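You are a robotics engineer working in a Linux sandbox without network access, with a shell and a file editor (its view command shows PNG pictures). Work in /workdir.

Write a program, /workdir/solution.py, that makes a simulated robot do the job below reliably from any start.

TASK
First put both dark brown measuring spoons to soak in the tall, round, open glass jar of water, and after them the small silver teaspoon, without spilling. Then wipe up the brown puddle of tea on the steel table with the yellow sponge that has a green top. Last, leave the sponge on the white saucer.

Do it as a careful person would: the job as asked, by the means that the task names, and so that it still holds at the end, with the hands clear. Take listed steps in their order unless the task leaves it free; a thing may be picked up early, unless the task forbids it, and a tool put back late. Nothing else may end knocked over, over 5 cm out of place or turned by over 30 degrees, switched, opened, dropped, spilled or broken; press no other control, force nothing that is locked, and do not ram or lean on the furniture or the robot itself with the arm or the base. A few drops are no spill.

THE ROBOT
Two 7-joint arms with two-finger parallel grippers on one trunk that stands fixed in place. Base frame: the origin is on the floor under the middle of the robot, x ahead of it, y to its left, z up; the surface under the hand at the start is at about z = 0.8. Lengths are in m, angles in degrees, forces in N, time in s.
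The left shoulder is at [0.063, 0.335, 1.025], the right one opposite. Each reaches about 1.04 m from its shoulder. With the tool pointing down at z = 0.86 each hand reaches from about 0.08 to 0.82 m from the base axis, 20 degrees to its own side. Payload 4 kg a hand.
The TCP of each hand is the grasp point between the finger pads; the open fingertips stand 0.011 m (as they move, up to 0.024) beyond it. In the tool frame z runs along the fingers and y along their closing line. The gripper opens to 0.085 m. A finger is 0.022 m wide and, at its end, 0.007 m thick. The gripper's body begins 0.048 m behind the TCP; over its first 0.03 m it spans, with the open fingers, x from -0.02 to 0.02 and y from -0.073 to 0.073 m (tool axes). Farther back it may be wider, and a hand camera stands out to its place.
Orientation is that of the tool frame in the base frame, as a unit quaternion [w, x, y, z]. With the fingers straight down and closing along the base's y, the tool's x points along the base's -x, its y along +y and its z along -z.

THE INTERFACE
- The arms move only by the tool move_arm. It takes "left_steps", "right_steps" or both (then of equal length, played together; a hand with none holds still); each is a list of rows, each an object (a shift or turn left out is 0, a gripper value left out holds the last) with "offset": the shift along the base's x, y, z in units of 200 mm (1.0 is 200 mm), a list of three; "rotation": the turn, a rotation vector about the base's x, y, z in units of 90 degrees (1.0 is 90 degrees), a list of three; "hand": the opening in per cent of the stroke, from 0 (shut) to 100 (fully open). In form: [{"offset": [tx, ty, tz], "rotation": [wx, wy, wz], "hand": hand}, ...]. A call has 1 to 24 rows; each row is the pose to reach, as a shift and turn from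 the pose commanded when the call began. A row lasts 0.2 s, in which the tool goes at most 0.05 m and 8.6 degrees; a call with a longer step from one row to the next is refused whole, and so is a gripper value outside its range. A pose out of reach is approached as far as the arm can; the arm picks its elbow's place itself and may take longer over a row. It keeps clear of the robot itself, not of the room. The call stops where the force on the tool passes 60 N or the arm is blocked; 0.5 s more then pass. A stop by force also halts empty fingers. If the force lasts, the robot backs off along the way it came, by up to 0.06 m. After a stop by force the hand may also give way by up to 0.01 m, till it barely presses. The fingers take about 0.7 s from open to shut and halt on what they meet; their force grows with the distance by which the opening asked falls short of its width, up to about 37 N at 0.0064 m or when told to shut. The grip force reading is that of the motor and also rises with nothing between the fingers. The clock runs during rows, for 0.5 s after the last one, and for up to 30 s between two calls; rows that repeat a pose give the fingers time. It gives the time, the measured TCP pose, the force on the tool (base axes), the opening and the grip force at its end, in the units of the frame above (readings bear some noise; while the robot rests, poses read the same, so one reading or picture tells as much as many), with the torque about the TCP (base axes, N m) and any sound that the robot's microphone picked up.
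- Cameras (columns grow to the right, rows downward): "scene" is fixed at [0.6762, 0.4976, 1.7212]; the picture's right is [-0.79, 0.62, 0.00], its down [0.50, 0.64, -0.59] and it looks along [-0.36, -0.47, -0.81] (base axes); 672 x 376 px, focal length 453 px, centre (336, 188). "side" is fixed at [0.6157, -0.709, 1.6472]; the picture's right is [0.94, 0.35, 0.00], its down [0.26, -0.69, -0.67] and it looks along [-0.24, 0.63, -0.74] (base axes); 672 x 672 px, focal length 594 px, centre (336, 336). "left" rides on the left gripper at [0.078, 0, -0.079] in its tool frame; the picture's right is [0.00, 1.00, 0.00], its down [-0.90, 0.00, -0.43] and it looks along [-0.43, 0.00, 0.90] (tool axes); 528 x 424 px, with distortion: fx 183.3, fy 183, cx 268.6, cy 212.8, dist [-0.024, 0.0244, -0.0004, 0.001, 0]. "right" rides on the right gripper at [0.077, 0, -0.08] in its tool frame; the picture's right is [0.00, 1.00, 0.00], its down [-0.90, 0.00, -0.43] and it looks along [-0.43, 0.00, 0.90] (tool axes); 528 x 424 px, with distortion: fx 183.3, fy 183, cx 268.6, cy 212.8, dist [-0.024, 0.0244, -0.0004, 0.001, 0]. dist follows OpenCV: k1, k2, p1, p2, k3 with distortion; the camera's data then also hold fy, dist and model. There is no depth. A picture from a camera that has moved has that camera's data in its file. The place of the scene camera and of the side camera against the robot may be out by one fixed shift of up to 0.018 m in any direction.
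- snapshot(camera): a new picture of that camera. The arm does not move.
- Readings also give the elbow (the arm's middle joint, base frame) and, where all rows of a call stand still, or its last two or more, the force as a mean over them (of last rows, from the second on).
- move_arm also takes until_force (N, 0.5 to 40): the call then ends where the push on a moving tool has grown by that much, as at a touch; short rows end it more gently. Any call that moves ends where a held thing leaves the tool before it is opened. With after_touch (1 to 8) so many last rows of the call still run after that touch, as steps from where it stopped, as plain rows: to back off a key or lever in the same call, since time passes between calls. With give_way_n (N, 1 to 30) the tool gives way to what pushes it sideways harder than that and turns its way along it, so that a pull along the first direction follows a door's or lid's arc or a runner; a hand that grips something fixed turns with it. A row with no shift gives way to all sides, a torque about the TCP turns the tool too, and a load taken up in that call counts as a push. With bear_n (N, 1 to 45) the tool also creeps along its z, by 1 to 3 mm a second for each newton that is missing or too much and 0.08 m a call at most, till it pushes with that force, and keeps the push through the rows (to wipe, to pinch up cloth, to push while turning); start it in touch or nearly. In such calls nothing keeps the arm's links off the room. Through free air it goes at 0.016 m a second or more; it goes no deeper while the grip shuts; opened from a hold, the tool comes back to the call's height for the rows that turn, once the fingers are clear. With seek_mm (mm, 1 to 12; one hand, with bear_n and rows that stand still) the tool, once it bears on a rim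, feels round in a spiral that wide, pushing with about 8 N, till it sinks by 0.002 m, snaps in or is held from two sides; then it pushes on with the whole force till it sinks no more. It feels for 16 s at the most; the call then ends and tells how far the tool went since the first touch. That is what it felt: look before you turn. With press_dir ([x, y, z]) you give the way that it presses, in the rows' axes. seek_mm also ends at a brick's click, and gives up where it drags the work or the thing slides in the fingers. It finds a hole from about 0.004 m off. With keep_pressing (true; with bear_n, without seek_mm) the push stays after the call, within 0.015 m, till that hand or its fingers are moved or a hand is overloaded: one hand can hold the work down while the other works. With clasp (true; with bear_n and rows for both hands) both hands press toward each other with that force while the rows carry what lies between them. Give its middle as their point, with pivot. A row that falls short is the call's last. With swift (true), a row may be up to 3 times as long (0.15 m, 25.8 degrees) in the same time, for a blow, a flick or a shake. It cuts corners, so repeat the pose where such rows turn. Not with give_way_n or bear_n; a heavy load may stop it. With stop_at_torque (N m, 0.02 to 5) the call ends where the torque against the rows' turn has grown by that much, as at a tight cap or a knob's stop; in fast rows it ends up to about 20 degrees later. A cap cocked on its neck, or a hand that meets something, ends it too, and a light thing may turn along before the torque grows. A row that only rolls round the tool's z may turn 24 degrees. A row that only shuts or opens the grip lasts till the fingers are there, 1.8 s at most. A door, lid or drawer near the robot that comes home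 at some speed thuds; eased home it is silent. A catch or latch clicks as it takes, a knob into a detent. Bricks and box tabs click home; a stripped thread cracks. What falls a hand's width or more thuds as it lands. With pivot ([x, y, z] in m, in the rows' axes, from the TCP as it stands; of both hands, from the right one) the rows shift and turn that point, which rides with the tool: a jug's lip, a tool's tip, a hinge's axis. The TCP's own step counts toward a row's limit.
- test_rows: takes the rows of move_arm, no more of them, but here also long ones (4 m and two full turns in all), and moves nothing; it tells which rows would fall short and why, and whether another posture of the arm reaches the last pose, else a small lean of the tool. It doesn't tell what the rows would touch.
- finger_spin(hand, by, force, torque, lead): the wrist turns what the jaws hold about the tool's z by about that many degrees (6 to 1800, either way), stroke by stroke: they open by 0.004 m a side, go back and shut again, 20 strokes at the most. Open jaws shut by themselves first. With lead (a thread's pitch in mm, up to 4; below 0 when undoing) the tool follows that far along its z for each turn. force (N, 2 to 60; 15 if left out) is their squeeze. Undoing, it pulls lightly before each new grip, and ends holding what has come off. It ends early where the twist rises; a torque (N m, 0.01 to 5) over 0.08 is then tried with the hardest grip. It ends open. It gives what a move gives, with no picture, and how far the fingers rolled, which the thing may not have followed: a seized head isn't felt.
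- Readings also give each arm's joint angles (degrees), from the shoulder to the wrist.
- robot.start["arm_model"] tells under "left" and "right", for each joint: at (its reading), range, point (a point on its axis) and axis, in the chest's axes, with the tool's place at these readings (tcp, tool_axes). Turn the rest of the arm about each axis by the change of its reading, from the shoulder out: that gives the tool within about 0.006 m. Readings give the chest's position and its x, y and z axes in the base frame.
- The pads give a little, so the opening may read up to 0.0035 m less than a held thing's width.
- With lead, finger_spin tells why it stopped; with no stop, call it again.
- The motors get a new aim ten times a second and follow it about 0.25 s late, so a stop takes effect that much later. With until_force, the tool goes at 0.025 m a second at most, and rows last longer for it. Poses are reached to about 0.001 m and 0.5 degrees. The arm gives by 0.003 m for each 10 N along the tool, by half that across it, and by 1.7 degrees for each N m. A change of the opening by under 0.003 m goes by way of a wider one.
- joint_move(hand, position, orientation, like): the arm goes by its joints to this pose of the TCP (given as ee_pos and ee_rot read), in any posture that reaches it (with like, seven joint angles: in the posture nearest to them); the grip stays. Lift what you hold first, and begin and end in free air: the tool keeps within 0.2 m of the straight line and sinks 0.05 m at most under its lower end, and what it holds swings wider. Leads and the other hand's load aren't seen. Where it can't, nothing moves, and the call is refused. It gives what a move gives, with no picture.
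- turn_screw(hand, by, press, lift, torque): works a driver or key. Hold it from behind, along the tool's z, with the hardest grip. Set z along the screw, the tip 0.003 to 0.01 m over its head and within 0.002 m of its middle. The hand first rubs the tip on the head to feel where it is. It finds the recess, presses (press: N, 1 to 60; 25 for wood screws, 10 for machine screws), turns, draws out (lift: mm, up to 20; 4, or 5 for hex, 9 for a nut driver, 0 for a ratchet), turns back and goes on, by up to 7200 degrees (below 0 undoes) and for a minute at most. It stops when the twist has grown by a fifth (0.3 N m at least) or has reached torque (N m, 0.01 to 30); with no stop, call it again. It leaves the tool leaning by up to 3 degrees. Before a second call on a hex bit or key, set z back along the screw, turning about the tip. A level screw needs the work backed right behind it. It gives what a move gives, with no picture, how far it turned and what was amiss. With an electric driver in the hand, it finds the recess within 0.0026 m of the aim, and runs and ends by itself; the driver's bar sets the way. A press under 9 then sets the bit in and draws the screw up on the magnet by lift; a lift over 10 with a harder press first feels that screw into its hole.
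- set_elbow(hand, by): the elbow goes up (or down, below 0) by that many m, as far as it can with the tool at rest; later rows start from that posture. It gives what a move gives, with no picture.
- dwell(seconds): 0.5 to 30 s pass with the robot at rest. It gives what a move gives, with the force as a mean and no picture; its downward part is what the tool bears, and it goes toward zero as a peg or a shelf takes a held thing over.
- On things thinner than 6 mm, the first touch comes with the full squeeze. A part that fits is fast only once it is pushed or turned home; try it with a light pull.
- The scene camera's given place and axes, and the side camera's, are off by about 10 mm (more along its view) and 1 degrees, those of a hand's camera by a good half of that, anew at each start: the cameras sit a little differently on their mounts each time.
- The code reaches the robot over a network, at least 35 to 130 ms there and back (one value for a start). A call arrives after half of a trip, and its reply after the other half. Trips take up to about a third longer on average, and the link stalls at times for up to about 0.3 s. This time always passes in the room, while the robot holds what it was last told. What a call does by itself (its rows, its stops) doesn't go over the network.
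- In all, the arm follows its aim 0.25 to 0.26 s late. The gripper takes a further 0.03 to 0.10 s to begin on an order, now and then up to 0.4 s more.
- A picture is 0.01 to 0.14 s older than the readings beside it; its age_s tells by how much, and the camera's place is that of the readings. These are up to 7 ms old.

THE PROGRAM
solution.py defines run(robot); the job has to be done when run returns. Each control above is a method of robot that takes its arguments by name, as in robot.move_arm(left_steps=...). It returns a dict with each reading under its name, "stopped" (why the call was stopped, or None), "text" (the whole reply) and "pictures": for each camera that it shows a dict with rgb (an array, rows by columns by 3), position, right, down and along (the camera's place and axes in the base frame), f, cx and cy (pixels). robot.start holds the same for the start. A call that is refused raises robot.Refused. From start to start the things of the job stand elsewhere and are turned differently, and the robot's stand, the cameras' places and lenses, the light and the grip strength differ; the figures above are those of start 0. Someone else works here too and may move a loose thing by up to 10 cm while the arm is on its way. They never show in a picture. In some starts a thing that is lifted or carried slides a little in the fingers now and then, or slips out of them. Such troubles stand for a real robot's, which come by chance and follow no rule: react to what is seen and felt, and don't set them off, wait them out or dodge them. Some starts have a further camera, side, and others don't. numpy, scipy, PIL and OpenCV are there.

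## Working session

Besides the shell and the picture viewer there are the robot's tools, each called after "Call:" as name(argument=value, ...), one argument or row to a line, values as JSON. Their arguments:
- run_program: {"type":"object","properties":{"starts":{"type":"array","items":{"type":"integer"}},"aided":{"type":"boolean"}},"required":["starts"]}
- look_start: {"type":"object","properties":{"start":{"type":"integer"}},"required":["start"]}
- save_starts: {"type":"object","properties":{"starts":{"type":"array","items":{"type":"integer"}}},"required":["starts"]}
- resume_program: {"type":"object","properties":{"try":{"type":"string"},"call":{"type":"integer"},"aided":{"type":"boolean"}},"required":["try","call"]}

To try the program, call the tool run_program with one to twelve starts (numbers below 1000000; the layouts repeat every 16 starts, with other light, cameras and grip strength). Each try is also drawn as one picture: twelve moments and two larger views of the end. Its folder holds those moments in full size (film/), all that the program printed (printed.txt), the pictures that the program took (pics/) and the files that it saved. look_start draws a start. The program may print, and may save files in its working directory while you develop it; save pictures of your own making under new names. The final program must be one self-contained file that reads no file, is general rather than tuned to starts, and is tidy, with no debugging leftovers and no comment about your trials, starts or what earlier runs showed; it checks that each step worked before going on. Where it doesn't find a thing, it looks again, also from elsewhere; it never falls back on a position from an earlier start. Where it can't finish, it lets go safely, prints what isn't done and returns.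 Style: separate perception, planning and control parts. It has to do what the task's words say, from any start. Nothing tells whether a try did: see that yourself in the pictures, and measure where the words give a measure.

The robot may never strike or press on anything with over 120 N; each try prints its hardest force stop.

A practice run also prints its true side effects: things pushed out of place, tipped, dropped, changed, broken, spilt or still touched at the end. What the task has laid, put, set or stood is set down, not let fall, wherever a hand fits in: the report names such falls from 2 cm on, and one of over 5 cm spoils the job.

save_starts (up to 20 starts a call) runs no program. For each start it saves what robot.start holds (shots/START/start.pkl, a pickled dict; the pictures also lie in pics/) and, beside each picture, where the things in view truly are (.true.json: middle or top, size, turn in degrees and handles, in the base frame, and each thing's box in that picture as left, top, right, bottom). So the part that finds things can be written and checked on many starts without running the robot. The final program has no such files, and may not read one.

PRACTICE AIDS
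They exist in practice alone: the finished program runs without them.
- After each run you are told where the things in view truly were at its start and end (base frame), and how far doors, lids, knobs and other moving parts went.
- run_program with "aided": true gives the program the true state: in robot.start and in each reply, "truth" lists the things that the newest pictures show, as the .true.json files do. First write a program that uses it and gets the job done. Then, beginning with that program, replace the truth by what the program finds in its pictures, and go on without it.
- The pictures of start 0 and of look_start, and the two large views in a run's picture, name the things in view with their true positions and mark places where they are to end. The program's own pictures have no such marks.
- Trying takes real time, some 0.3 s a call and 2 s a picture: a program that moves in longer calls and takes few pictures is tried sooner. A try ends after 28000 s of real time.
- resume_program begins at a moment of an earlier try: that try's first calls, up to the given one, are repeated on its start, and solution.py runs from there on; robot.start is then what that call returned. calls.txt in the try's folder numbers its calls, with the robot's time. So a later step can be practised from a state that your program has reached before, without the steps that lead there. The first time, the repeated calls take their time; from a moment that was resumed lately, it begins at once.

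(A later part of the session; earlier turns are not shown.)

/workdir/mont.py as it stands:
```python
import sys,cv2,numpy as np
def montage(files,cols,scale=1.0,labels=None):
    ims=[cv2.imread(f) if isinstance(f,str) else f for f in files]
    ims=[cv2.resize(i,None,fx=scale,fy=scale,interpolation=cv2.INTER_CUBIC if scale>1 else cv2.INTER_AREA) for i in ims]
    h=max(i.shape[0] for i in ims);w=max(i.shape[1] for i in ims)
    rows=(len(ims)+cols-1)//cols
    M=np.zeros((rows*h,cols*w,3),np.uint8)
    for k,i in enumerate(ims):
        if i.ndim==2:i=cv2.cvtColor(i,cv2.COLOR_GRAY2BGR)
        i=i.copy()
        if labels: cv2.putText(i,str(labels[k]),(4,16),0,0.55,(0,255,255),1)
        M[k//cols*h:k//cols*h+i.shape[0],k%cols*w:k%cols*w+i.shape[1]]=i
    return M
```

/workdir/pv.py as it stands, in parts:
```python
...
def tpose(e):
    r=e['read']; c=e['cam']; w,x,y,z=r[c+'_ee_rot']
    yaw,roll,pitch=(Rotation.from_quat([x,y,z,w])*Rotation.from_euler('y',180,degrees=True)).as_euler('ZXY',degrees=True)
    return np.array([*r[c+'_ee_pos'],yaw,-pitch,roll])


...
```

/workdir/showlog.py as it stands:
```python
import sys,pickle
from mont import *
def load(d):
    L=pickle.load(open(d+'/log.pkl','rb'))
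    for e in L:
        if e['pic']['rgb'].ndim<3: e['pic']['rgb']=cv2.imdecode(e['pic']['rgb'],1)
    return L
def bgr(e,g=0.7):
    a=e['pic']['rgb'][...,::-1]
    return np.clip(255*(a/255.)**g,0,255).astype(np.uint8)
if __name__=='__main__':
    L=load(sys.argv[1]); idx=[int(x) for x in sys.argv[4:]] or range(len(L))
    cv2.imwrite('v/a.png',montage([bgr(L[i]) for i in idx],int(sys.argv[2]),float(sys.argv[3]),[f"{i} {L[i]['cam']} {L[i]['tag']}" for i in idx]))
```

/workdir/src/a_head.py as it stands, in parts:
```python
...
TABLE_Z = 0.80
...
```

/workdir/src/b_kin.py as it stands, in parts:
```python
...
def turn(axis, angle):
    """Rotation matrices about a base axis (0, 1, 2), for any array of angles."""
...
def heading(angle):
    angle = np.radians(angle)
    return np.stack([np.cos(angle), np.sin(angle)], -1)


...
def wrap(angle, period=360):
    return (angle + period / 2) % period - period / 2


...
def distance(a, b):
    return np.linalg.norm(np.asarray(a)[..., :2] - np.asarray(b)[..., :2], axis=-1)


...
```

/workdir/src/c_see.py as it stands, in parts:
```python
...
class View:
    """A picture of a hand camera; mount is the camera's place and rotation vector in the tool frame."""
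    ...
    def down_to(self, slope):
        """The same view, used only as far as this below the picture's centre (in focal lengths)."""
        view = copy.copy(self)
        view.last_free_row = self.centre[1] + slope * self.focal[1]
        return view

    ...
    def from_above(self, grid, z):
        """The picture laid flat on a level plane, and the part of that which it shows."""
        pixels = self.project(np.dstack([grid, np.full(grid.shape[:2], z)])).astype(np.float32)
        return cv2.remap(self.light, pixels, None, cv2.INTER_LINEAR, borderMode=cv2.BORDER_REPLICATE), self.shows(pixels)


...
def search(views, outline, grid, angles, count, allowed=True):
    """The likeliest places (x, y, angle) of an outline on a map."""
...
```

```bash
cd /workdir; cat $(ls -d runs/017*)/dbg.txt
```

```text
0.056 0 0.0008 from [0.458, 0.314, 0.807] 134.0 0 dz 0.0004 0.0016 w 0.0071 F [0.6, -1.0, -0.2]
0.011 0 0.0008 from [0.5, 0.31, 0.807] -75.0 0 dz 0.0003 0.0034 w 0.0 F [0.9, -0.2, 2.6]
    LOST the left arm did not arrive: what it held slipped out
0.011 0 0 from [0.5, 0.31, 0.807] -75.0 5 dz 0.0003 0.0030 w 0.0 F [0.1, 0.4, 5.0]
    LOST the left arm did not arrive: what it held slipped out
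0.018 0 0.0008 from [0.494, 0.308, 0.807] -78.0 5 dz 0.0007 0.0020 w 0.0083 F [-0.6, 0.2, 1.4]
     up w 0.0083 mid in tool [0.0513 0.0004 0.0175] tilt 3 pitch 0
     later w 0.0083 mid in tool [ 0.0505 -0.      0.0168] tilt 4 pitch 0
0.018 0 0 from [0.5, 0.311, 0.807] -75.0 3 dz 0.0004 0.0010 w 0.0093 F [-0.4, -0.1, 1.8]
     up w 0.0093 mid in tool [ 0.0518 -0.0004  0.0172] tilt 6 pitch 0
     later w 0.0089 mid in tool [0.0513 0.0003 0.0174] tilt 7 pitch 0
0.026 0 0.0008 from [0.5, 0.31, 0.807] -75.0 5 dz 0.0005 0.0072 w 0.003 F [0.3, 0.5, 10.1]
     up w 0.002 mid in tool [ 0.0444 -0.0025  0.0207] tilt 80 pitch -0
     later w 0.002 mid in tool [ 0.044  -0.0028  0.0207] tilt 88 pitch -0
0.026 0 0 from [0.519, 0.319, 0.807] -61.0 13 dz 0.0005 0.0010 w 0.0086 F [-0.4, -0.1, 1.8]
     up w 0.0031 mid in tool [0.0439 0.0018 0.0162] tilt 88 pitch 0
     later w 0.0031 mid in tool [0.0437 0.0022 0.0166] tilt 87 pitch 0
0.015 -30 0 from [0.488, 0.308, 0.807] -89.0 13 dz 0.0005 0.0058 w 0.0028 F [0.9, 0.3, 12.3]
     up w 0.0024 mid in tool [ 0.0371 -0.0065  0.0492] tilt 81 pitch -30
     later w 0.0024 mid in tool [ 0.0376 -0.0056  0.0497] tilt 84 pitch -30
0.015 -50 0 from [0.485, 0.307, 0.807] -80.0 18 dz 0.0002 0.0004 w 0.009 F [0.3, 0.2, 0.8]
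     up w 0.009 mid in tool [0.0295 0.0011 0.0617] tilt 17 pitch -50
     later w 0.009 mid in tool [0.0301 0.001  0.0619] tilt 18 pitch -50
0.025 -50 0 from [0.51, 0.312, 0.807] -73.0 13 dz 0.0003 0.0005 w 0.0084 F [-1.1, 0.8, 0.3]
     up w 0.0084 mid in tool [ 0.0227 -0.0015  0.0537] tilt 13 pitch -50
     later w 0.0084 mid in tool [ 0.0225 -0.0012  0.0532] tilt 14 pitch -50
0.015 -50 0.0008 from [0.501, 0.31, 0.807] -76.0 13 dz 0.0002 0.0054 w 0.0028 F [-0.7, -0.5, 9.0]
    LOST the left arm did not arrive: what it held slipped out
0.025 -30 0.0008 from [0.49, 0.308, 0.807] -79.0 18 dz 0.0004 0.0046 w 0.0025 F [-1.1, 1.3, 10.6]
     up w 0.0025 mid in tool [ 0.0306 -0.0035  0.0415] tilt 92 pitch -30
     later w 0.0025 mid in tool [ 0.0294 -0.0031  0.0441] tilt 92 pitch -30
0.035 -50 0.0008 from [0.519, 0.319, 0.807] -61.0 13 dz 0.0002 0.0016 w 0.0081 F [-0.4, 0.9, -0.1]
     up w 0.0081 mid in tool [ 0.0167 -0.0001  0.047 ] tilt 13 pitch -50
     later w 0.0081 mid in tool [ 0.0167 -0.0006  0.0468] tilt 14 pitch -50
```

```bash
cd /workdir; cat > t18.py <<'EOF'
from pv import *
ims=[]
for s,yaw,C in ((33,-240,None),(43,-270,np.array([[0.663,-0.1775],[0.612,-0.1775]]))):
    L=load(f'runs/015_start{s}'); idx=[i for i,e in enumerate(L) if e['cam']=='right' and e['tag']=='look_from_both_sides'][:2]
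    pud=L[idx[-1]]['scene']['puddle']; mid=pud.mean(0); b=[i for i,e in enumerate(L) if e['cam']=='right' and e['tag']=='sweep'][1]
    if C is None:
        al,ac=pud@heading(yaw),pud@heading(yaw+90); print(np.ptp(al),np.ptp(ac)); c0=np.array([0.6072,-0.1133]); print(c0@heading(yaw)-al.min(),al.max()-c0@heading(yaw),c0@heading(yaw+90)-ac.min(),ac.max()-c0@heading(yaw+90))
        m=np.array([(al.min()+al.max())/2,(ac.min()+ac.max())/2]); d=np.array([c0@heading(yaw),c0@heading(yaw+90)])-m
        C=np.array([(m[0]+i*d[0])*heading(yaw)+(m[1]+j*d[1])*heading(yaw+90) for i in(-1,1) for j in (-1,1)])
    g=np.dstack(np.meshgrid(np.arange(-0.12,0.12,0.0006)+mid[0],np.arange(-0.12,0.12,0.0006)+mid[1]))
    px=lambda p:np.round((p-g[0,0])/0.0006).astype(np.int32)
    for i in [b]+idx:
        e=L[i]; v=View(e['pic'],tpose(e),L[idx[0]]['mount']['right']); l,sh=v.down_to(1.2).from_above(g,TABLE_Z); im=np.clip(np.exp(l)-12,0,255)[...,::-1]
        im=np.ascontiguousarray(np.clip(im*120/np.median(im),0,255).astype(np.uint8))
        P=np.vstack([c+np.array([x*heading(yaw)+y*heading(yaw+90) for x in(-.0475,.0475) for y in(-.032,.032)]) for c in C])
        cv2.polylines(im,[cv2.convexHull(px(P))],True,(0,255,0),1); cv2.circle(im,tuple(px(L[idx[0]]['scene']['jar']).tolist()),83,(255,0,0),1)
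        if i!=b:
            for p in px(pud[::3]): cv2.circle(im,tuple(p.tolist()),0,(0,0,255))
        ims.append(im)
cv2.imwrite('v/a.png',montage(ims,3,1.0))
EOF
python t18.py
```

```text
0.0912019052838316 0.06372595264191577
0.043673513375665274 0.04752839190816632 0.012489934640051659 0.051236018001864114
```

View /workdir/v/a.png

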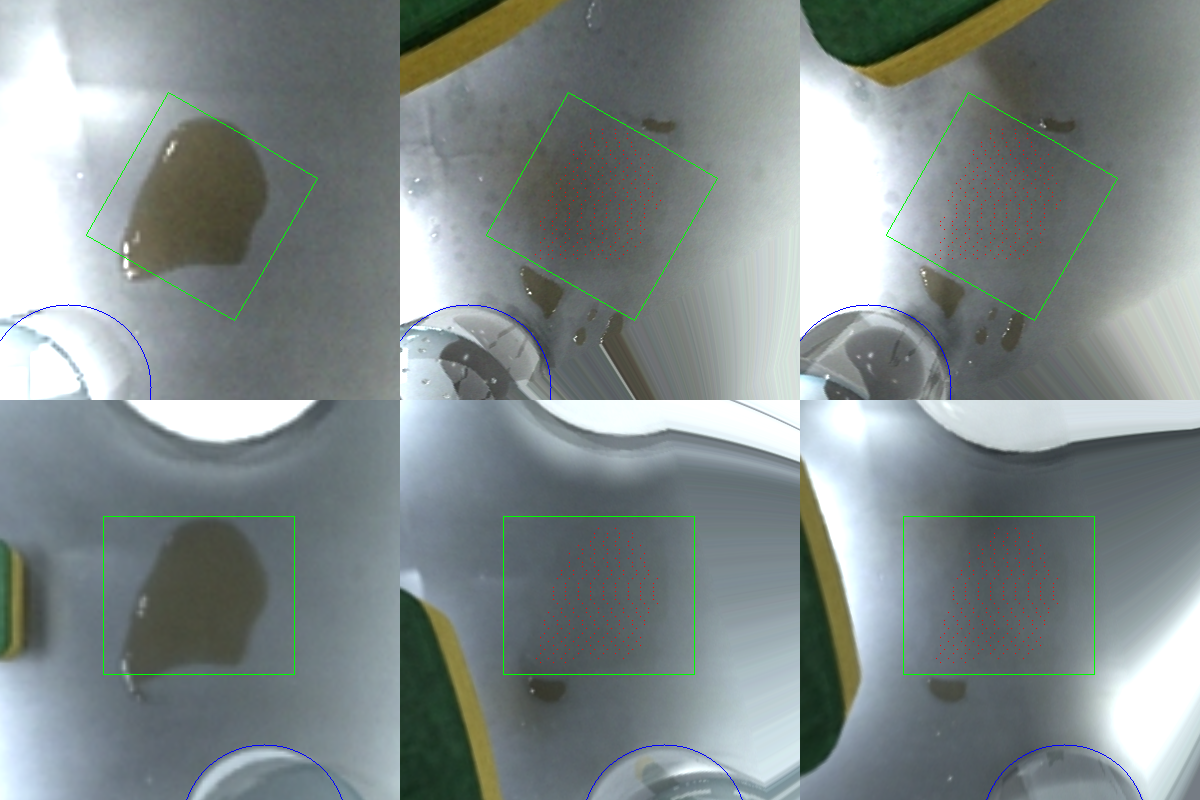

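```bash
cd /workdir; grep -E "pic (3[0-9]|40) " runs/015_start33/dbg.txt; python showlog.py runs/015_start33 3 1.0 35 36 37 38 39 40
```

```text
  pic 30 left straddle
  pic 31 right jar_has_moved
  pic 32 left dip_spoon
  pic 33 right jar_has_moved
  pic 34 left dip_spoon
  pic 35 right jar_has_moved
  pic 36 left look_from_both_sides
  pic 37 left look_from_both_sides
  pic 38 right pick_sponge
  pic 39 right pick_sponge
  pic 40 right check_sponge_held
```

View /workdir/v/a.png

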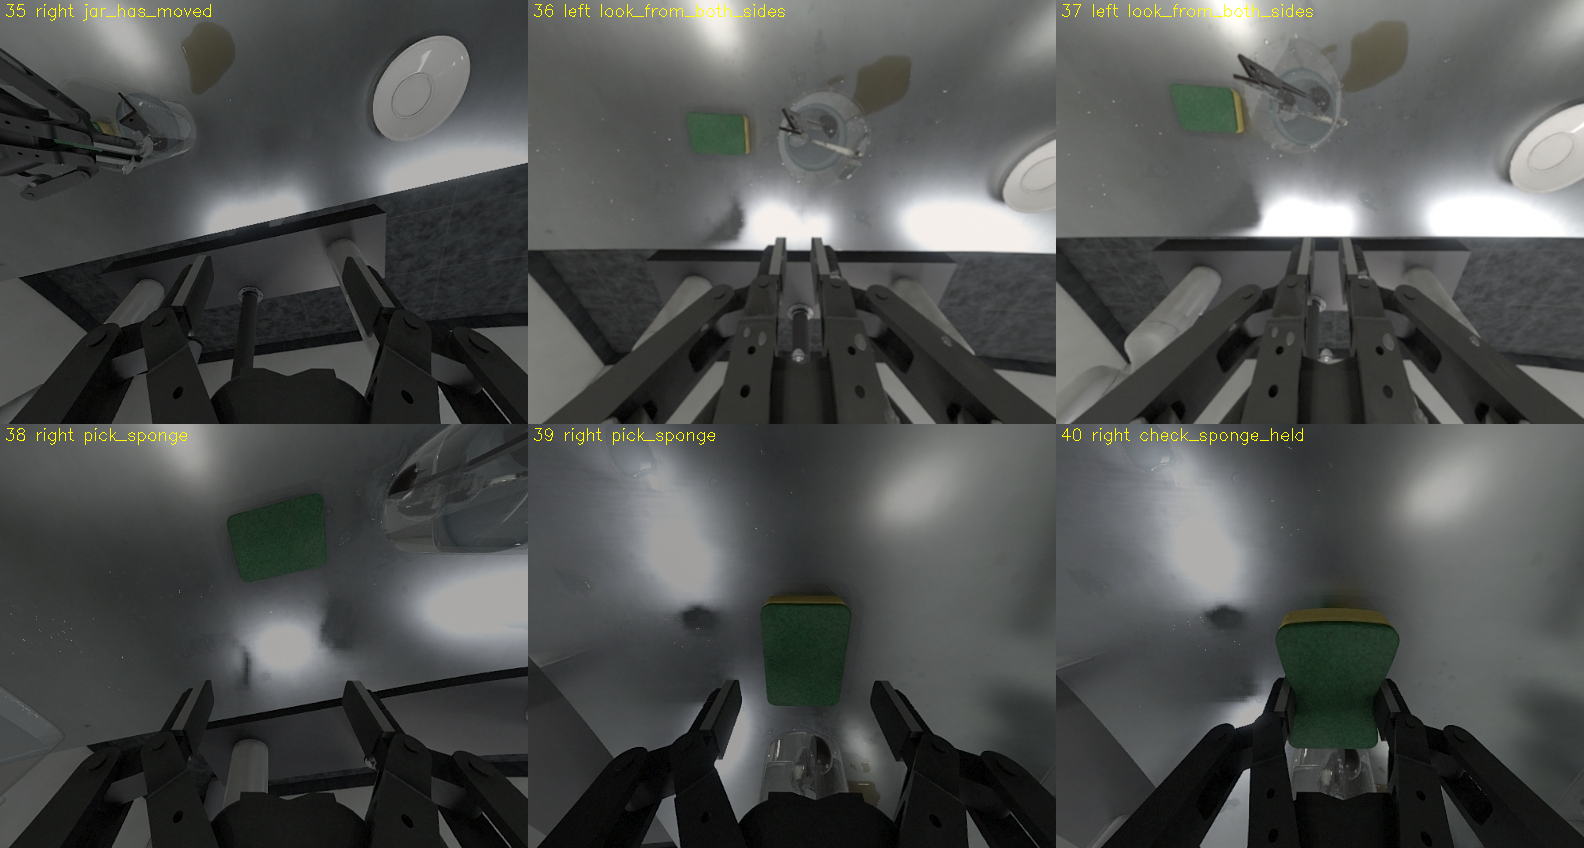

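```bash
cd /workdir; cat > t19.py <<'EOF'
import sys,glob,re,ast,numpy as np
exec(''.join(open('src/'+f).read() for f in('a_head.py','b_kin.py')))
np.set_printoptions(precision=0,suppress=True,linewidth=200)
def axis(t): return np.array([*(np.cos(np.radians(t[3]))*heading(t[2])),-np.sin(np.radians(t[3]))])
rows=[]; SETS=[]
for d in sorted(sum((glob.glob(a) for a in sys.argv[1:]),[])):
    L=open(d+'/dbg.txt').read().split('\n'); T=None; dips=[]; last=None
    for i,l in enumerate(L):
        if l.startswith('    truth') and 'glass' in l: T=ast.literal_eval(l[10:])
        if 'plan_dip Dip' in l: last=[float(x) for x in re.findall(r'-?\d+\.\d*',l)]
        if re.search(r'dip_spoon +l  1 ',l):
            T2=next((ast.literal_eval(m[10:]) for m in L[i:] if m.startswith('    truth') and 'glass' in m),None); dips.append((last,T,T2))
    if len(dips)!=3: continue
    c=lambda T:np.array([*[t for t in T if t[0]=='glass'][0][1][:2],0])
    inj=lambda T,n:[t for t in T if t[0]==n and distance(t[1],c(T))<0.08]
    (d1,_,A),(d2,_,B),(d3,C,E)=dips
    s1=inj(A,'measu')[0]; R=turn(2,-s1[2]); rel=lambda p,T:R@(np.array(p)-c(T))*1000
    M=inj(B,'measu'); M.sort(key=lambda t:abs(wrap(t[2]-s1[2]))+abs(t[3]-s1[3])); t=inj(C,'teasp')[0]
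    bowl=lambda t,T,k:rel(np.array(t[1])+k*axis(t),T); tb=bowl(t,C,0.06)
    mv=max(min(np.linalg.norm(bowl(a,B,k)-bowl(b,E,k)) for b in inj(E,'measu')) for a in M for k in (0.075,-0.09))
    rows.append((min(distance(tb,bowl(m,B,0.075)) for m in M),f"{d[5:]:12} dip2 dyaw {wrap(d2[3]-180-s1[2]):4.0f} p{d2[4]:3.0f} r{d2[5]:3.0f} spot {(R@[*d2[6:8],0]*1000)[:2]} -> bowl {bowl(M[1],B,0.075)} end {bowl(M[1],B,-0.095)[:2]} | tea at {tb[:2]} tilt {t[3]} shake {mv:3.0f} jar {distance(c(B),c(E))*1000:.0f}"))
    SETS.append((d,c(B)[:2],[np.array([np.array(m[1])+k*axis(m)-c(B) for k in (0.075,-0.095)]) for m in M],c(A)[:2],[np.array([np.array(s1[1])+k*axis(s1)-c(A) for k in (0.075,-0.095)])]))
for k,r in sorted(rows): print('%3.0f'%k,r)
import pickle; pickle.dump(SETS,open('sets.pkl','wb'))
EOF
python t19.py 'runs/01[345]*'
```

```text
  7 015_start33  dip2 dyaw  -32 p 80 r  0 spot [ 2. 22.] -> bowl [ -5.  18. 818.] end [-11.  18.] | tea at [-5. 25.] tilt 72 shake  50 jar 7
 11 013_start3   dip2 dyaw   30 p 84 r  0 spot [ 3. 25.] -> bowl [  4.  23. 821.] end [-49.  -6.] | tea at [15. 24.] tilt 85 shake  57 jar 3
 11 014_start16  dip2 dyaw  -56 p 76 r  8 spot [  6. -26.] -> bowl [  7. -23. 820.] end [-2. 48.] | tea at [ 12. -13.] tilt 74 shake  14 jar 0
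 15 015_start37  dip2 dyaw   38 p 73 r -8 spot [ 6. 17.] -> bowl [  3.  19. 818.] end [-10. -44.] | tea at [-11.  20.] tilt 69 shake  72 jar 1
 15 015_start32  dip2 dyaw  -57 p 76 r  8 spot [  5. -26.] -> bowl [  2. -19. 818.] end [-5. 41.] | tea at [13. -8.] tilt 73 shake  65 jar 77
 15 015_start42  dip2 dyaw   20 p 80 r -8 spot [ 3. 22.] -> bowl [ -1.  21. 821.] end [-32. -18.] | tea at [-16.  24.] tilt 73 shake  23 jar 0
 16 013_start0   dip2 dyaw  -63 p 73 r  8 spot [  7. -25.] -> bowl [  7. -22. 819.] end [-3. 46.] | tea at [ -9. -24.] tilt 73 shake  27 jar 0
 16 013_start8   dip2 dyaw  -63 p 76 r  8 spot [  7. -25.] -> bowl [  8. -26. 820.] end [-6. 50.] | tea at [ -8. -26.] tilt 79 shake  49 jar 0
 19 014_start12  dip2 dyaw   36 p 83 r  0 spot [ -0. -25.] -> bowl [-13. -22. 820.] end [ -4. -23.] | tea at [14. 19.] tilt 70 shake  32 jar 0
 22 015_start39  dip2 dyaw   11 p 79 r -8 spot [11. 22.] -> bowl [ -5.  21. 821.] end [-32. -11.] | tea at [ 10. -22.] tilt 73 shake  19 jar 0
 23 014_start15  dip2 dyaw  -29 p 80 r  8 spot [  3. -25.] -> bowl [  8. -23. 820.] end [-5. 48.] | tea at [-15. -19.] tilt 85 shake   1 jar 0
 24 015_start41  dip2 dyaw  -16 p 84 r  0 spot [ 1. 21.] -> bowl [ -8.  19. 822.] end [-52.  19.] | tea at [24. 19.] tilt 73 shake  11 jar 0
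 25 014_start19  dip2 dyaw   39 p 85 r  0 spot [-1. 25.] -> bowl [ -2.  23. 822.] end [-45. -12.] | tea at [26. 20.] tilt 73 shake  15 jar 0
 26 014_start21  dip2 dyaw   31 p 76 r -8 spot [ 3. 25.] -> bowl [ 11.  25. 820.] end [-14. -53.] | tea at [-14.  22.] tilt 73 shake  14 jar 0
 26 013_start9   dip2 dyaw  -26 p 86 r  0 spot [-5. 25.] -> bowl [-14.  24. 821.] end [-46.  20.] | tea at [  9. -24.] tilt 73 shake   1 jar 0
 26 014_start17  dip2 dyaw  -29 p 86 r  0 spot [ 1. 22.] -> bowl [ 28.  15. 826.] end [-38.   7.] | tea at [ 15. -28.] tilt 73 shake  11 jar 0
 26 014_start20  dip2 dyaw   22 p 81 r -8 spot [ 2. 22.] -> bowl [  6.  25. 821.] end [-37. -25.] | tea at [ 10. -24.] tilt 79 shake   7 jar 0
 26 014_start10  dip2 dyaw   29 p 81 r  0 spot [ -3. -25.] -> bowl [ -2. -22. 821.] end [-40. -26.] | tea at [ 9. 25.] tilt 71 shake  38 jar 0
 27 014_start18  dip2 dyaw    8 p 86 r  0 spot [9. 6.] -> bowl [  1. -23. 819.] end [-46.  -9.] | tea at [-4. 24.] tilt 71 shake  21 jar 0
 28 015_start43  dip2 dyaw   10 p 84 r  0 spot [ -1. -21.] -> bowl [ -2. -16. 822.] end [-55. -17.] | tea at [ 24. -22.] tilt 72 shake  18 jar 0
 28 013_start5   dip2 dyaw   14 p 89 r  0 spot [ 6. 17.] -> bowl [ -5.  19. 821.] end [-54.  13.] | tea at [  3. -26.] tilt 79 shake   6 jar 0
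 30 015_start36  dip2 dyaw   24 p 86 r  0 spot [ -1. -22.] -> bowl [ -8. -21. 821.] end [-49. -21.] | tea at [ 3. 23.] tilt 71 shake   2 jar 0
 31 014_start13  dip2 dyaw  -35 p 85 r  0 spot [-1. 25.] -> bowl [-10.  24. 821.] end [-40.  23.] | tea at [  5. -25.] tilt 73 shake   1 jar 0
 34 013_start1   dip2 dyaw  -31 p 86 r  0 spot [-3. 25.] -> bowl [-12.  31. 844.] end [-38.  45.] | tea at [  6. -26.] tilt 73 shake   1 jar 0
 34 013_start2   dip2 dyaw    6 p 86 r  0 spot [ 5. -4.] -> bowl [-12.  20. 818.] end [-22.  15.] | tea at [32.  3.] tilt 78 shake  11 jar 0
 35 015_start38  dip2 dyaw  -22 p 88 r  0 spot [-6. 24.] -> bowl [-20.  25. 822.] end [-49.  21.] | tea at [ -1. -26.] tilt 74 shake   5 jar 0
 35 014_start14  dip2 dyaw   30 p 84 r  0 spot [ -3. -25.] -> bowl [ -9. -31. 844.] end [-39. -46.] | tea at [ 1. 25.] tilt 73 shake  40 jar 0
 35 014_start23  dip2 dyaw    8 p 83 r  0 spot [ 7. 21.] -> bowl [  5.  24. 822.] end [-51.   8.] | tea at [ -3. -27.] tilt 73 shake  13 jar 0
 36 015_start35  dip2 dyaw   30 p 85 r  0 spot [  1. -22.] -> bowl [ -4. -22. 820.] end [-45. -21.] | tea at [ 6. 31.] tilt 76 shake  26 jar 0
 37 013_start6   dip2 dyaw  -40 p 68 r  0 spot [ 5. 22.] -> bowl [ 31.  -7. 827.] end [-34.  23.] | tea at [  1. -31.] tilt 72 shake   2 jar 0
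```

```bash
cd /workdir && ls && wc -l src/* && cat mk.sh && cat src/a_head.py src/b_kin.py
```

```text
base.py
dbg.txt
dev.py
ed.py
fake.py
fake2.py
geo.py
kin.py
lay.py
log.pkl
mk.sh
mkset.py
mkstand.py
mont.py
mounts.pkl
mounts2.pkl
mounts3.pkl
mounts4.pkl
mounts5.pkl
pics
pv.py
runs
sets.pkl
shots
showlog.py
solution.py
src
src_bak1
src_bak2
src_bak3
stand.pkl
start0
t1.py
t10.py
t11.py
t12.py
t13.py
t14.py
t15.py
t16.py
t17.py
t18.py
t19.py
t2.py
t3.py
t4.py
t5.py
t6.py
t7.py
t8.py
t9.py
v
   196 src/a_head.py
   146 src/b_kin.py
   516 src/c_see.py
   393 src/d_plan.py
   139 src/e_ctl.py
   367 src/f_job.py
   113 src/x_aided.py
    34 src/x_collect.py
    23 src/x_elbow.py
    29 src/x_grip.py
    36 src/x_slant.py
    68 src/x_spy.py
  2060 total
#!/bin/sh
cd /workdir/src && cat a_head.py b_kin.py c_see.py d_plan.py e_ctl.py f_job.py $1 > ../solution.py && python -c "import ast;ast.parse(open('/workdir/solution.py').read())"
"""Soak three spoons in the jar, wipe up the tea, leave the sponge on the saucer.

Parts: the things, geometry and kinematics, perception, planning, control, the job.
Lengths are in metres and angles in degrees, all in the robot's base frame.
"""
import contextlib
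import copy
import functools
import itertools
from dataclasses import dataclass, field, replace

import cv2
import numpy as np
from scipy import fft, ndimage, optimize
from scipy.spatial import ConvexHull
from scipy.spatial.transform import Rotation

# ======================================================================================
# The things
# ======================================================================================

TABLE_Z = 0.80
JAR_RADIUS, JAR_INNER_RADIUS = 0.05, 0.047
JAR_FLOOR_Z, WATER_Z, JAR_RIM_Z = TABLE_Z + 0.004, TABLE_Z + 0.078, TABLE_Z + 0.164
HANDLES_TOP_Z = TABLE_Z + 0.2
SPONGE_LENGTH, SPONGE_WIDTH, SPONGE_HEIGHT = 0.095, 0.064, 0.03
SAUCER_RADIUS, SAUCER_HEIGHT, SAUCER_BED_Z = 0.075, 0.02, TABLE_Z + 0.01


@dataclass(frozen=True)
class SpoonKind:
    """The shape of a lying spoon; handle lists (distance from the end, width, height) along the handle."""
    name: str
    length: float
    handle: tuple
    bowl_length: float
    bowl_width: float
    bowl_height: float
    bowl_depth: float
    grip_at: float
    dark: bool

    @property
    def bowl_at(self):
        return self.length - self.bowl_length / 2

    def width(self, along):
        return np.interp(along, *np.array(self.handle)[:, [0, 1]].T)

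    def height(self, along):
        return np.interp(along, *np.array(self.handle)[:, [0, 2]].T)


MEASURING_SPOON = SpoonKind(
    "measuring spoon", 0.19, ((0, 0.02, 0.002), (0.046, 0.0175, 0.0066), (0.054, 0.0087, 0.0075),
                              (0.136, 0.0087, 0.016), (0.152, 0.015, 0.018)),
    bowl_length=0.04, bowl_width=0.04, bowl_height=0.0195, bowl_depth=0.0195, grip_at=0.024, dark=True)
TEASPOON = SpoonKind(
    "teaspoon", 0.14, ((0, 0.009, 0.001), (0.04, 0.008, 0.0035), (0.07, 0.006, 0.009), (0.094, 0.005, 0.009)),
    bowl_length=0.046, bowl_width=0.029, bowl_height=0.007, bowl_depth=0.006, grip_at=0.056, dark=False)
FACE_DOWN_SPOON = replace(MEASURING_SPOON, handle=tuple((*row[:2], 0.002) for row in MEASURING_SPOON.handle),
                          bowl_height=0.003, bowl_depth=-0.0195)
WAYS_TO_LIE = {MEASURING_SPOON: (MEASURING_SPOON, FACE_DOWN_SPOON), TEASPOON: (TEASPOON,)}


@dataclass(eq=False)
class Spoon:
    """A spoon on the table: its middle and the direction of its bowl."""
    kind: SpoonKind
    middle: np.ndarray
    angle: float

    @property
    def place(self):
        return np.array([*self.middle, self.angle])

    def point(self, along, height=0.0):
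        """A point of its middle line, measured from the end of the handle."""
        return np.array([*(self.middle + (along - self.kind.length / 2) * heading(self.angle)), TABLE_Z + height])

    def turned_to(self, angle):
        """The same spoon, turned about the place where it is gripped."""
        lever = self.kind.length / 2 - self.kind.grip_at
        return Spoon(self.kind, self.middle + lever * (heading(angle) - heading(self.angle)), angle)

    @property
    def end(self):
        return self.point(0, self.kind.height(0))

    @property
    def bowl(self):
        return self.point(self.kind.bowl_at, self.kind.bowl_height)


@dataclass
class Hold:
    """A spoon in the fingers; axes and origin take a spoon that lies along x at (0, 0) to the tool frame."""
    kind: SpoonKind
    axes: np.ndarray
    origin: np.ndarray

    @classmethod
    def taken(cls, spoon, pose):
        """The pads turn the handle into line as they shut."""
        spoon, to_tool = spoon.turned_to(pose[3] - 180), tool_axes(pose).T
        return cls(spoon.kind, to_tool @ turn(2, spoon.angle), to_tool @ ([*spoon.middle, 0] - pose[:3]))

    def slipped(self, pivot, dx, dz=0.0, twist=0.0, dy=0.0):
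        pinch, turned = np.array([0, 0, 0.021]), turn(1, pivot) @ turn(2, twist)
        return Hold(self.kind, turned @ self.axes, turned @ (self.origin - pinch) + pinch + [dx, dy, dz])

    def in_tool(self, points):
        return points @ self.axes.T + self.origin

    @property
    def end(self):
        return self.in_tool(Spoon(self.kind, np.zeros(2), 0).end)

    @property
    def bowl(self):
        return self.in_tool(Spoon(self.kind, np.zeros(2), 0).bowl)

    @property
    def angle(self):
        """From the fingers' direction toward the camera's side."""
        x, _, z = self.bowl - self.end
        return np.degrees(np.arctan2(x, z))

    def points(self):
        """Points on the spoon's skin, in the tool frame."""
        kind, lying = self.kind, Spoon(self.kind, np.zeros(2), 0)
        handle = [lying.point(along, kind.height(along)) + [0, side * kind.width(along) / 2, 0]
                  for along in np.arange(0, kind.length - kind.bowl_length, 0.014) for side in (-1, 1)]
        bowl = [lying.bowl + [size * x * kind.bowl_length / 2, size * y * kind.bowl_width / 2, -depth * kind.bowl_depth]
                for size, depth, step in ((1, 0, 30), (0.75, 0.66, 60), (0, 1, 360))
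                for x, y in heading(np.arange(0, 360, step))]
        return self.in_tool(np.array(handle + bowl))


@dataclass
class Sponge:
    middle: np.ndarray
    angle: float
    bottom_z: float

    @property
    def raised(self):
        return self.bottom_z > TABLE_Z

    @property
    def place(self):
        return np.array([*self.middle, self.angle])


@dataclass
class Scene:
    """What has been found on the table. standing holds (bowl, end) of the spoons in the jar, from the jar's axis."""
    jar: np.ndarray = None
    spoons: list = field(default_factory=list)
    standing: list = field(default_factory=list)
    sponge: Sponge = None
    saucer: np.ndarray = None
    puddle: np.ndarray = None
    open_ground: list = field(default_factory=list)

    def lying(self, kind):
        return [spoon for spoon in self.spoons if spoon.kind.name == kind.name]

    def update_spoons(self, seen):
        """Each spoon just seen replaces the nearest known one of its kind."""
        for spoon in seen:
            if known := [other for other in self.lying(spoon.kind) if other not in seen]:
                self.spoons.remove(min(known, key=lambda other: distance(other.middle, spoon.middle)))
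            self.spoons.append(spoon)

    def blocks(self):
        """Each thing with its outline as a rounded segment, and the height of its top."""
        if self.jar is not None:
            yield self.jar, self.jar, self.jar, JAR_RADIUS + 0.005, HANDLES_TOP_Z
        if self.saucer is not None:
            yield self.saucer, self.saucer, self.saucer, SAUCER_RADIUS, TABLE_Z + SAUCER_HEIGHT
        if self.sponge is not None:
            half = 0.025 * heading(self.sponge.angle)
            yield self.sponge, self.sponge.middle - half, self.sponge.middle + half, 0.035, self.sponge.bottom_z + SPONGE_HEIGHT
        for spoon in self.spoons:
            top = TABLE_Z + abs(spoon.kind.bowl_depth) + 0.005
            yield spoon, spoon.end[:2], spoon.bowl[:2], spoon.kind.width(0) / 2, top
            yield spoon, spoon.bowl[:2], spoon.bowl[:2], spoon.kind.bowl_width / 2, top

    def note_open_ground(self):
        """The table between the things of the job is free; beyond them anything may stand."""
        for _, a, b, radius, _ in self.blocks():
            self.open_ground += [point[:2] for end in (a, b) for point in ring(end, radius + 0.03, TABLE_Z)]
        if self.puddle is not None:
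            self.open_ground += [point[:2] for point in ring(self.puddle.mean(0), 0.1, TABLE_Z)]


# ======================================================================================
# Geometry and kinematics
#
# A pose is [x, y, z, yaw, pitch, roll]. With all angles zero the fingers point down and
# the hand camera is on the robot's side. A positive pitch swings the fingers toward the
# yaw's direction, so that the camera comes to lie underneath. The yaw is not wrapped.
# ======================================================================================

MIRROR = {"left": -1, "right": 1}
UPPER_ARM, FOREARM, WRIST_TO_TCP = 0.4208, 0.3143, 0.3095
JOINT_LOW = np.array([-150, -110, -1, 14, -158, 20, -158])
JOINT_HIGH = np.array([150, 110, 1, 140, 158, 113, 158])
CAMERA_IN_TOOL = np.array([0.077, 0.0, -0.08])
FULL_OPENING = 0.085


def turn(axis, angle):
    """Rotation matrices about a base axis (0, 1, 2), for any array of angles."""
    angle = np.radians(angle)
    i, j = (axis + 1) % 3, (axis + 2) % 3
    matrix = np.zeros(np.shape(angle) + (3, 3))
    matrix[..., axis, axis] = 1
    matrix[..., i, i] = matrix[..., j, j] = np.cos(angle)
    matrix[..., j, i] = np.sin(angle)
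    matrix[..., i, j] = -np.sin(angle)
    return matrix


def tool_axes(pose):
    pose = np.asarray(pose, float)
    return turn(2, pose[..., 3]) @ turn(0, pose[..., 5]) @ turn(1, 180 - pose[..., 4])


def heading(angle):
    angle = np.radians(angle)
    return np.stack([np.cos(angle), np.sin(angle)], -1)


def bearing(vector):
    vector = np.asarray(vector)
    return np.degrees(np.arctan2(vector[..., 1], vector[..., 0]))


def wrap(angle, period=360):
    return (angle + period / 2) % period - period / 2


def best_of(rated):
    """The best of (rating, thing) pairs, or None if there are none."""
    return max(rated, key=lambda entry: entry[0], default=(0, None))[1]


def ring(middle, radius, z):
    return np.array([[*(middle[:2] + radius * heading(angle)), z] for angle in range(0, 360, 30)])


def distance(a, b):
    return np.linalg.norm(np.asarray(a)[..., :2] - np.asarray(b)[..., :2], axis=-1)


def segment_distance(points, a, b):
    along = np.clip((points - a) @ (b - a) / max((b - a) @ (b - a), 1e-12), 0, 1)
    return np.linalg.norm(points - a - along[..., None] * (b - a), axis=-1)


def placed(poses, points):
    """Points fixed to the tool, at each of the poses."""
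    poses = np.atleast_2d(poses)
    return points @ np.swapaxes(tool_axes(poses), 1, 2) + poses[:, None, :3]


def pose_placing(point_in_tool, point, yaw, pitch=0.0, roll=0.0):
    """The pose that brings a point fixed to the tool to a point in the room."""
    pose = np.array([0, 0, 0, yaw, pitch, roll], float)
    pose[:3] = np.asarray(point) - tool_axes(pose) @ point_in_tool
    return pose


def shifted(pose, dx=0.0, dy=0.0, dz=0.0):
    return pose + np.array([dx, dy, dz, 0, 0, 0])


def at_height(pose, z):
    return shifted(pose, dz=z - pose[2])


def shoulder(side):
    return np.array([0.06, -0.33 * MIRROR[side], 1.0247])


def joint_angles(side, poses):
    """Inverse kinematics with the elbow straight up; NaN where a pose is out of reach."""
    poses = np.atleast_2d(poses)
    axes = tool_axes(poses)
    wrist = poses[:, :3] - WRIST_TO_TCP * axes[:, :, 2] - shoulder(side)
    reach = np.linalg.norm(wrist, axis=1)
    with np.errstate(invalid="ignore"):
        elbow = 180 - np.degrees(np.arccos((UPPER_ARM**2 + FOREARM**2 - reach**2) / (2 * UPPER_ARM * FOREARM)))
        lift = np.degrees(np.arccos(wrist[:, 2] / reach)
                          - np.arccos((UPPER_ARM**2 + reach**2 - FOREARM**2) / (2 * UPPER_ARM * reach)))
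    swing = bearing(wrist)
    rest = np.swapaxes(turn(2, swing) @ turn(1, lift + elbow), 1, 2) @ axes @ turn(2, 180)
    first = np.degrees(np.arctan2(rest[:, 1, 2], rest[:, 0, 2]))
    bend = np.degrees(np.arccos(np.clip(rest[:, 2, 2], -1, 1)))
    last = np.degrees(np.arctan2(rest[:, 2, 1], -rest[:, 2, 0]))
    sign = MIRROR[side]
    return np.stack([sign * swing, lift, 0 * lift, elbow, -sign * first, bend, -sign * last], 1)


def joint_margins(side, poses):
    """Degrees left to the nearest joint limit at each pose; far below zero where the arm can't get there."""
    poses = np.atleast_2d(poses)
    angles = joint_angles(side, poses)
    margins = np.delete(np.minimum(angles - JOINT_LOW, JOINT_HIGH - angles), 2, axis=1).min(1)
    same_turn = np.abs(poses[:, 3] - rough_yaw(side, angles[:, 0], angles[:, 6])) < 180
    return np.where(same_turn, margins, -99.0)


def rough_yaw(side, first_joint, last_joint):
    """Tells which whole turn an unwrapped yaw is in."""
    return MIRROR[side] * (first_joint + last_joint - 180)


def joint_margin(side, path):
    """The least margin along a finely sampled path."""
    jumps = np.abs(np.diff(joint_angles(side, path), axis=0))
    return -99.0 if (jumps > 30).any() else float(joint_margins(side, path).min())


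def path_lengths(waypoints, step, turn_step):
    """Running length of a path, counted in steps of the given size."""
    change = np.diff(waypoints, axis=0)
    size = np.maximum(np.linalg.norm(change[:, :3], axis=1) / step,
                      np.linalg.norm(change[:, 3:], axis=1) / turn_step)
    return np.concatenate([[0], np.cumsum(size + 1e-9)])


def poses_along(waypoints, lengths, at):
    return np.stack([np.interp(at, lengths, column) for column in np.asarray(waypoints).T], 1)


def sample_path(waypoints, step=0.02, turn_step=6.0):
    lengths = path_lengths(waypoints, step, turn_step)
    return poses_along(waypoints, lengths, np.union1d(np.arange(0, lengths[-1], 1.0), lengths))
```

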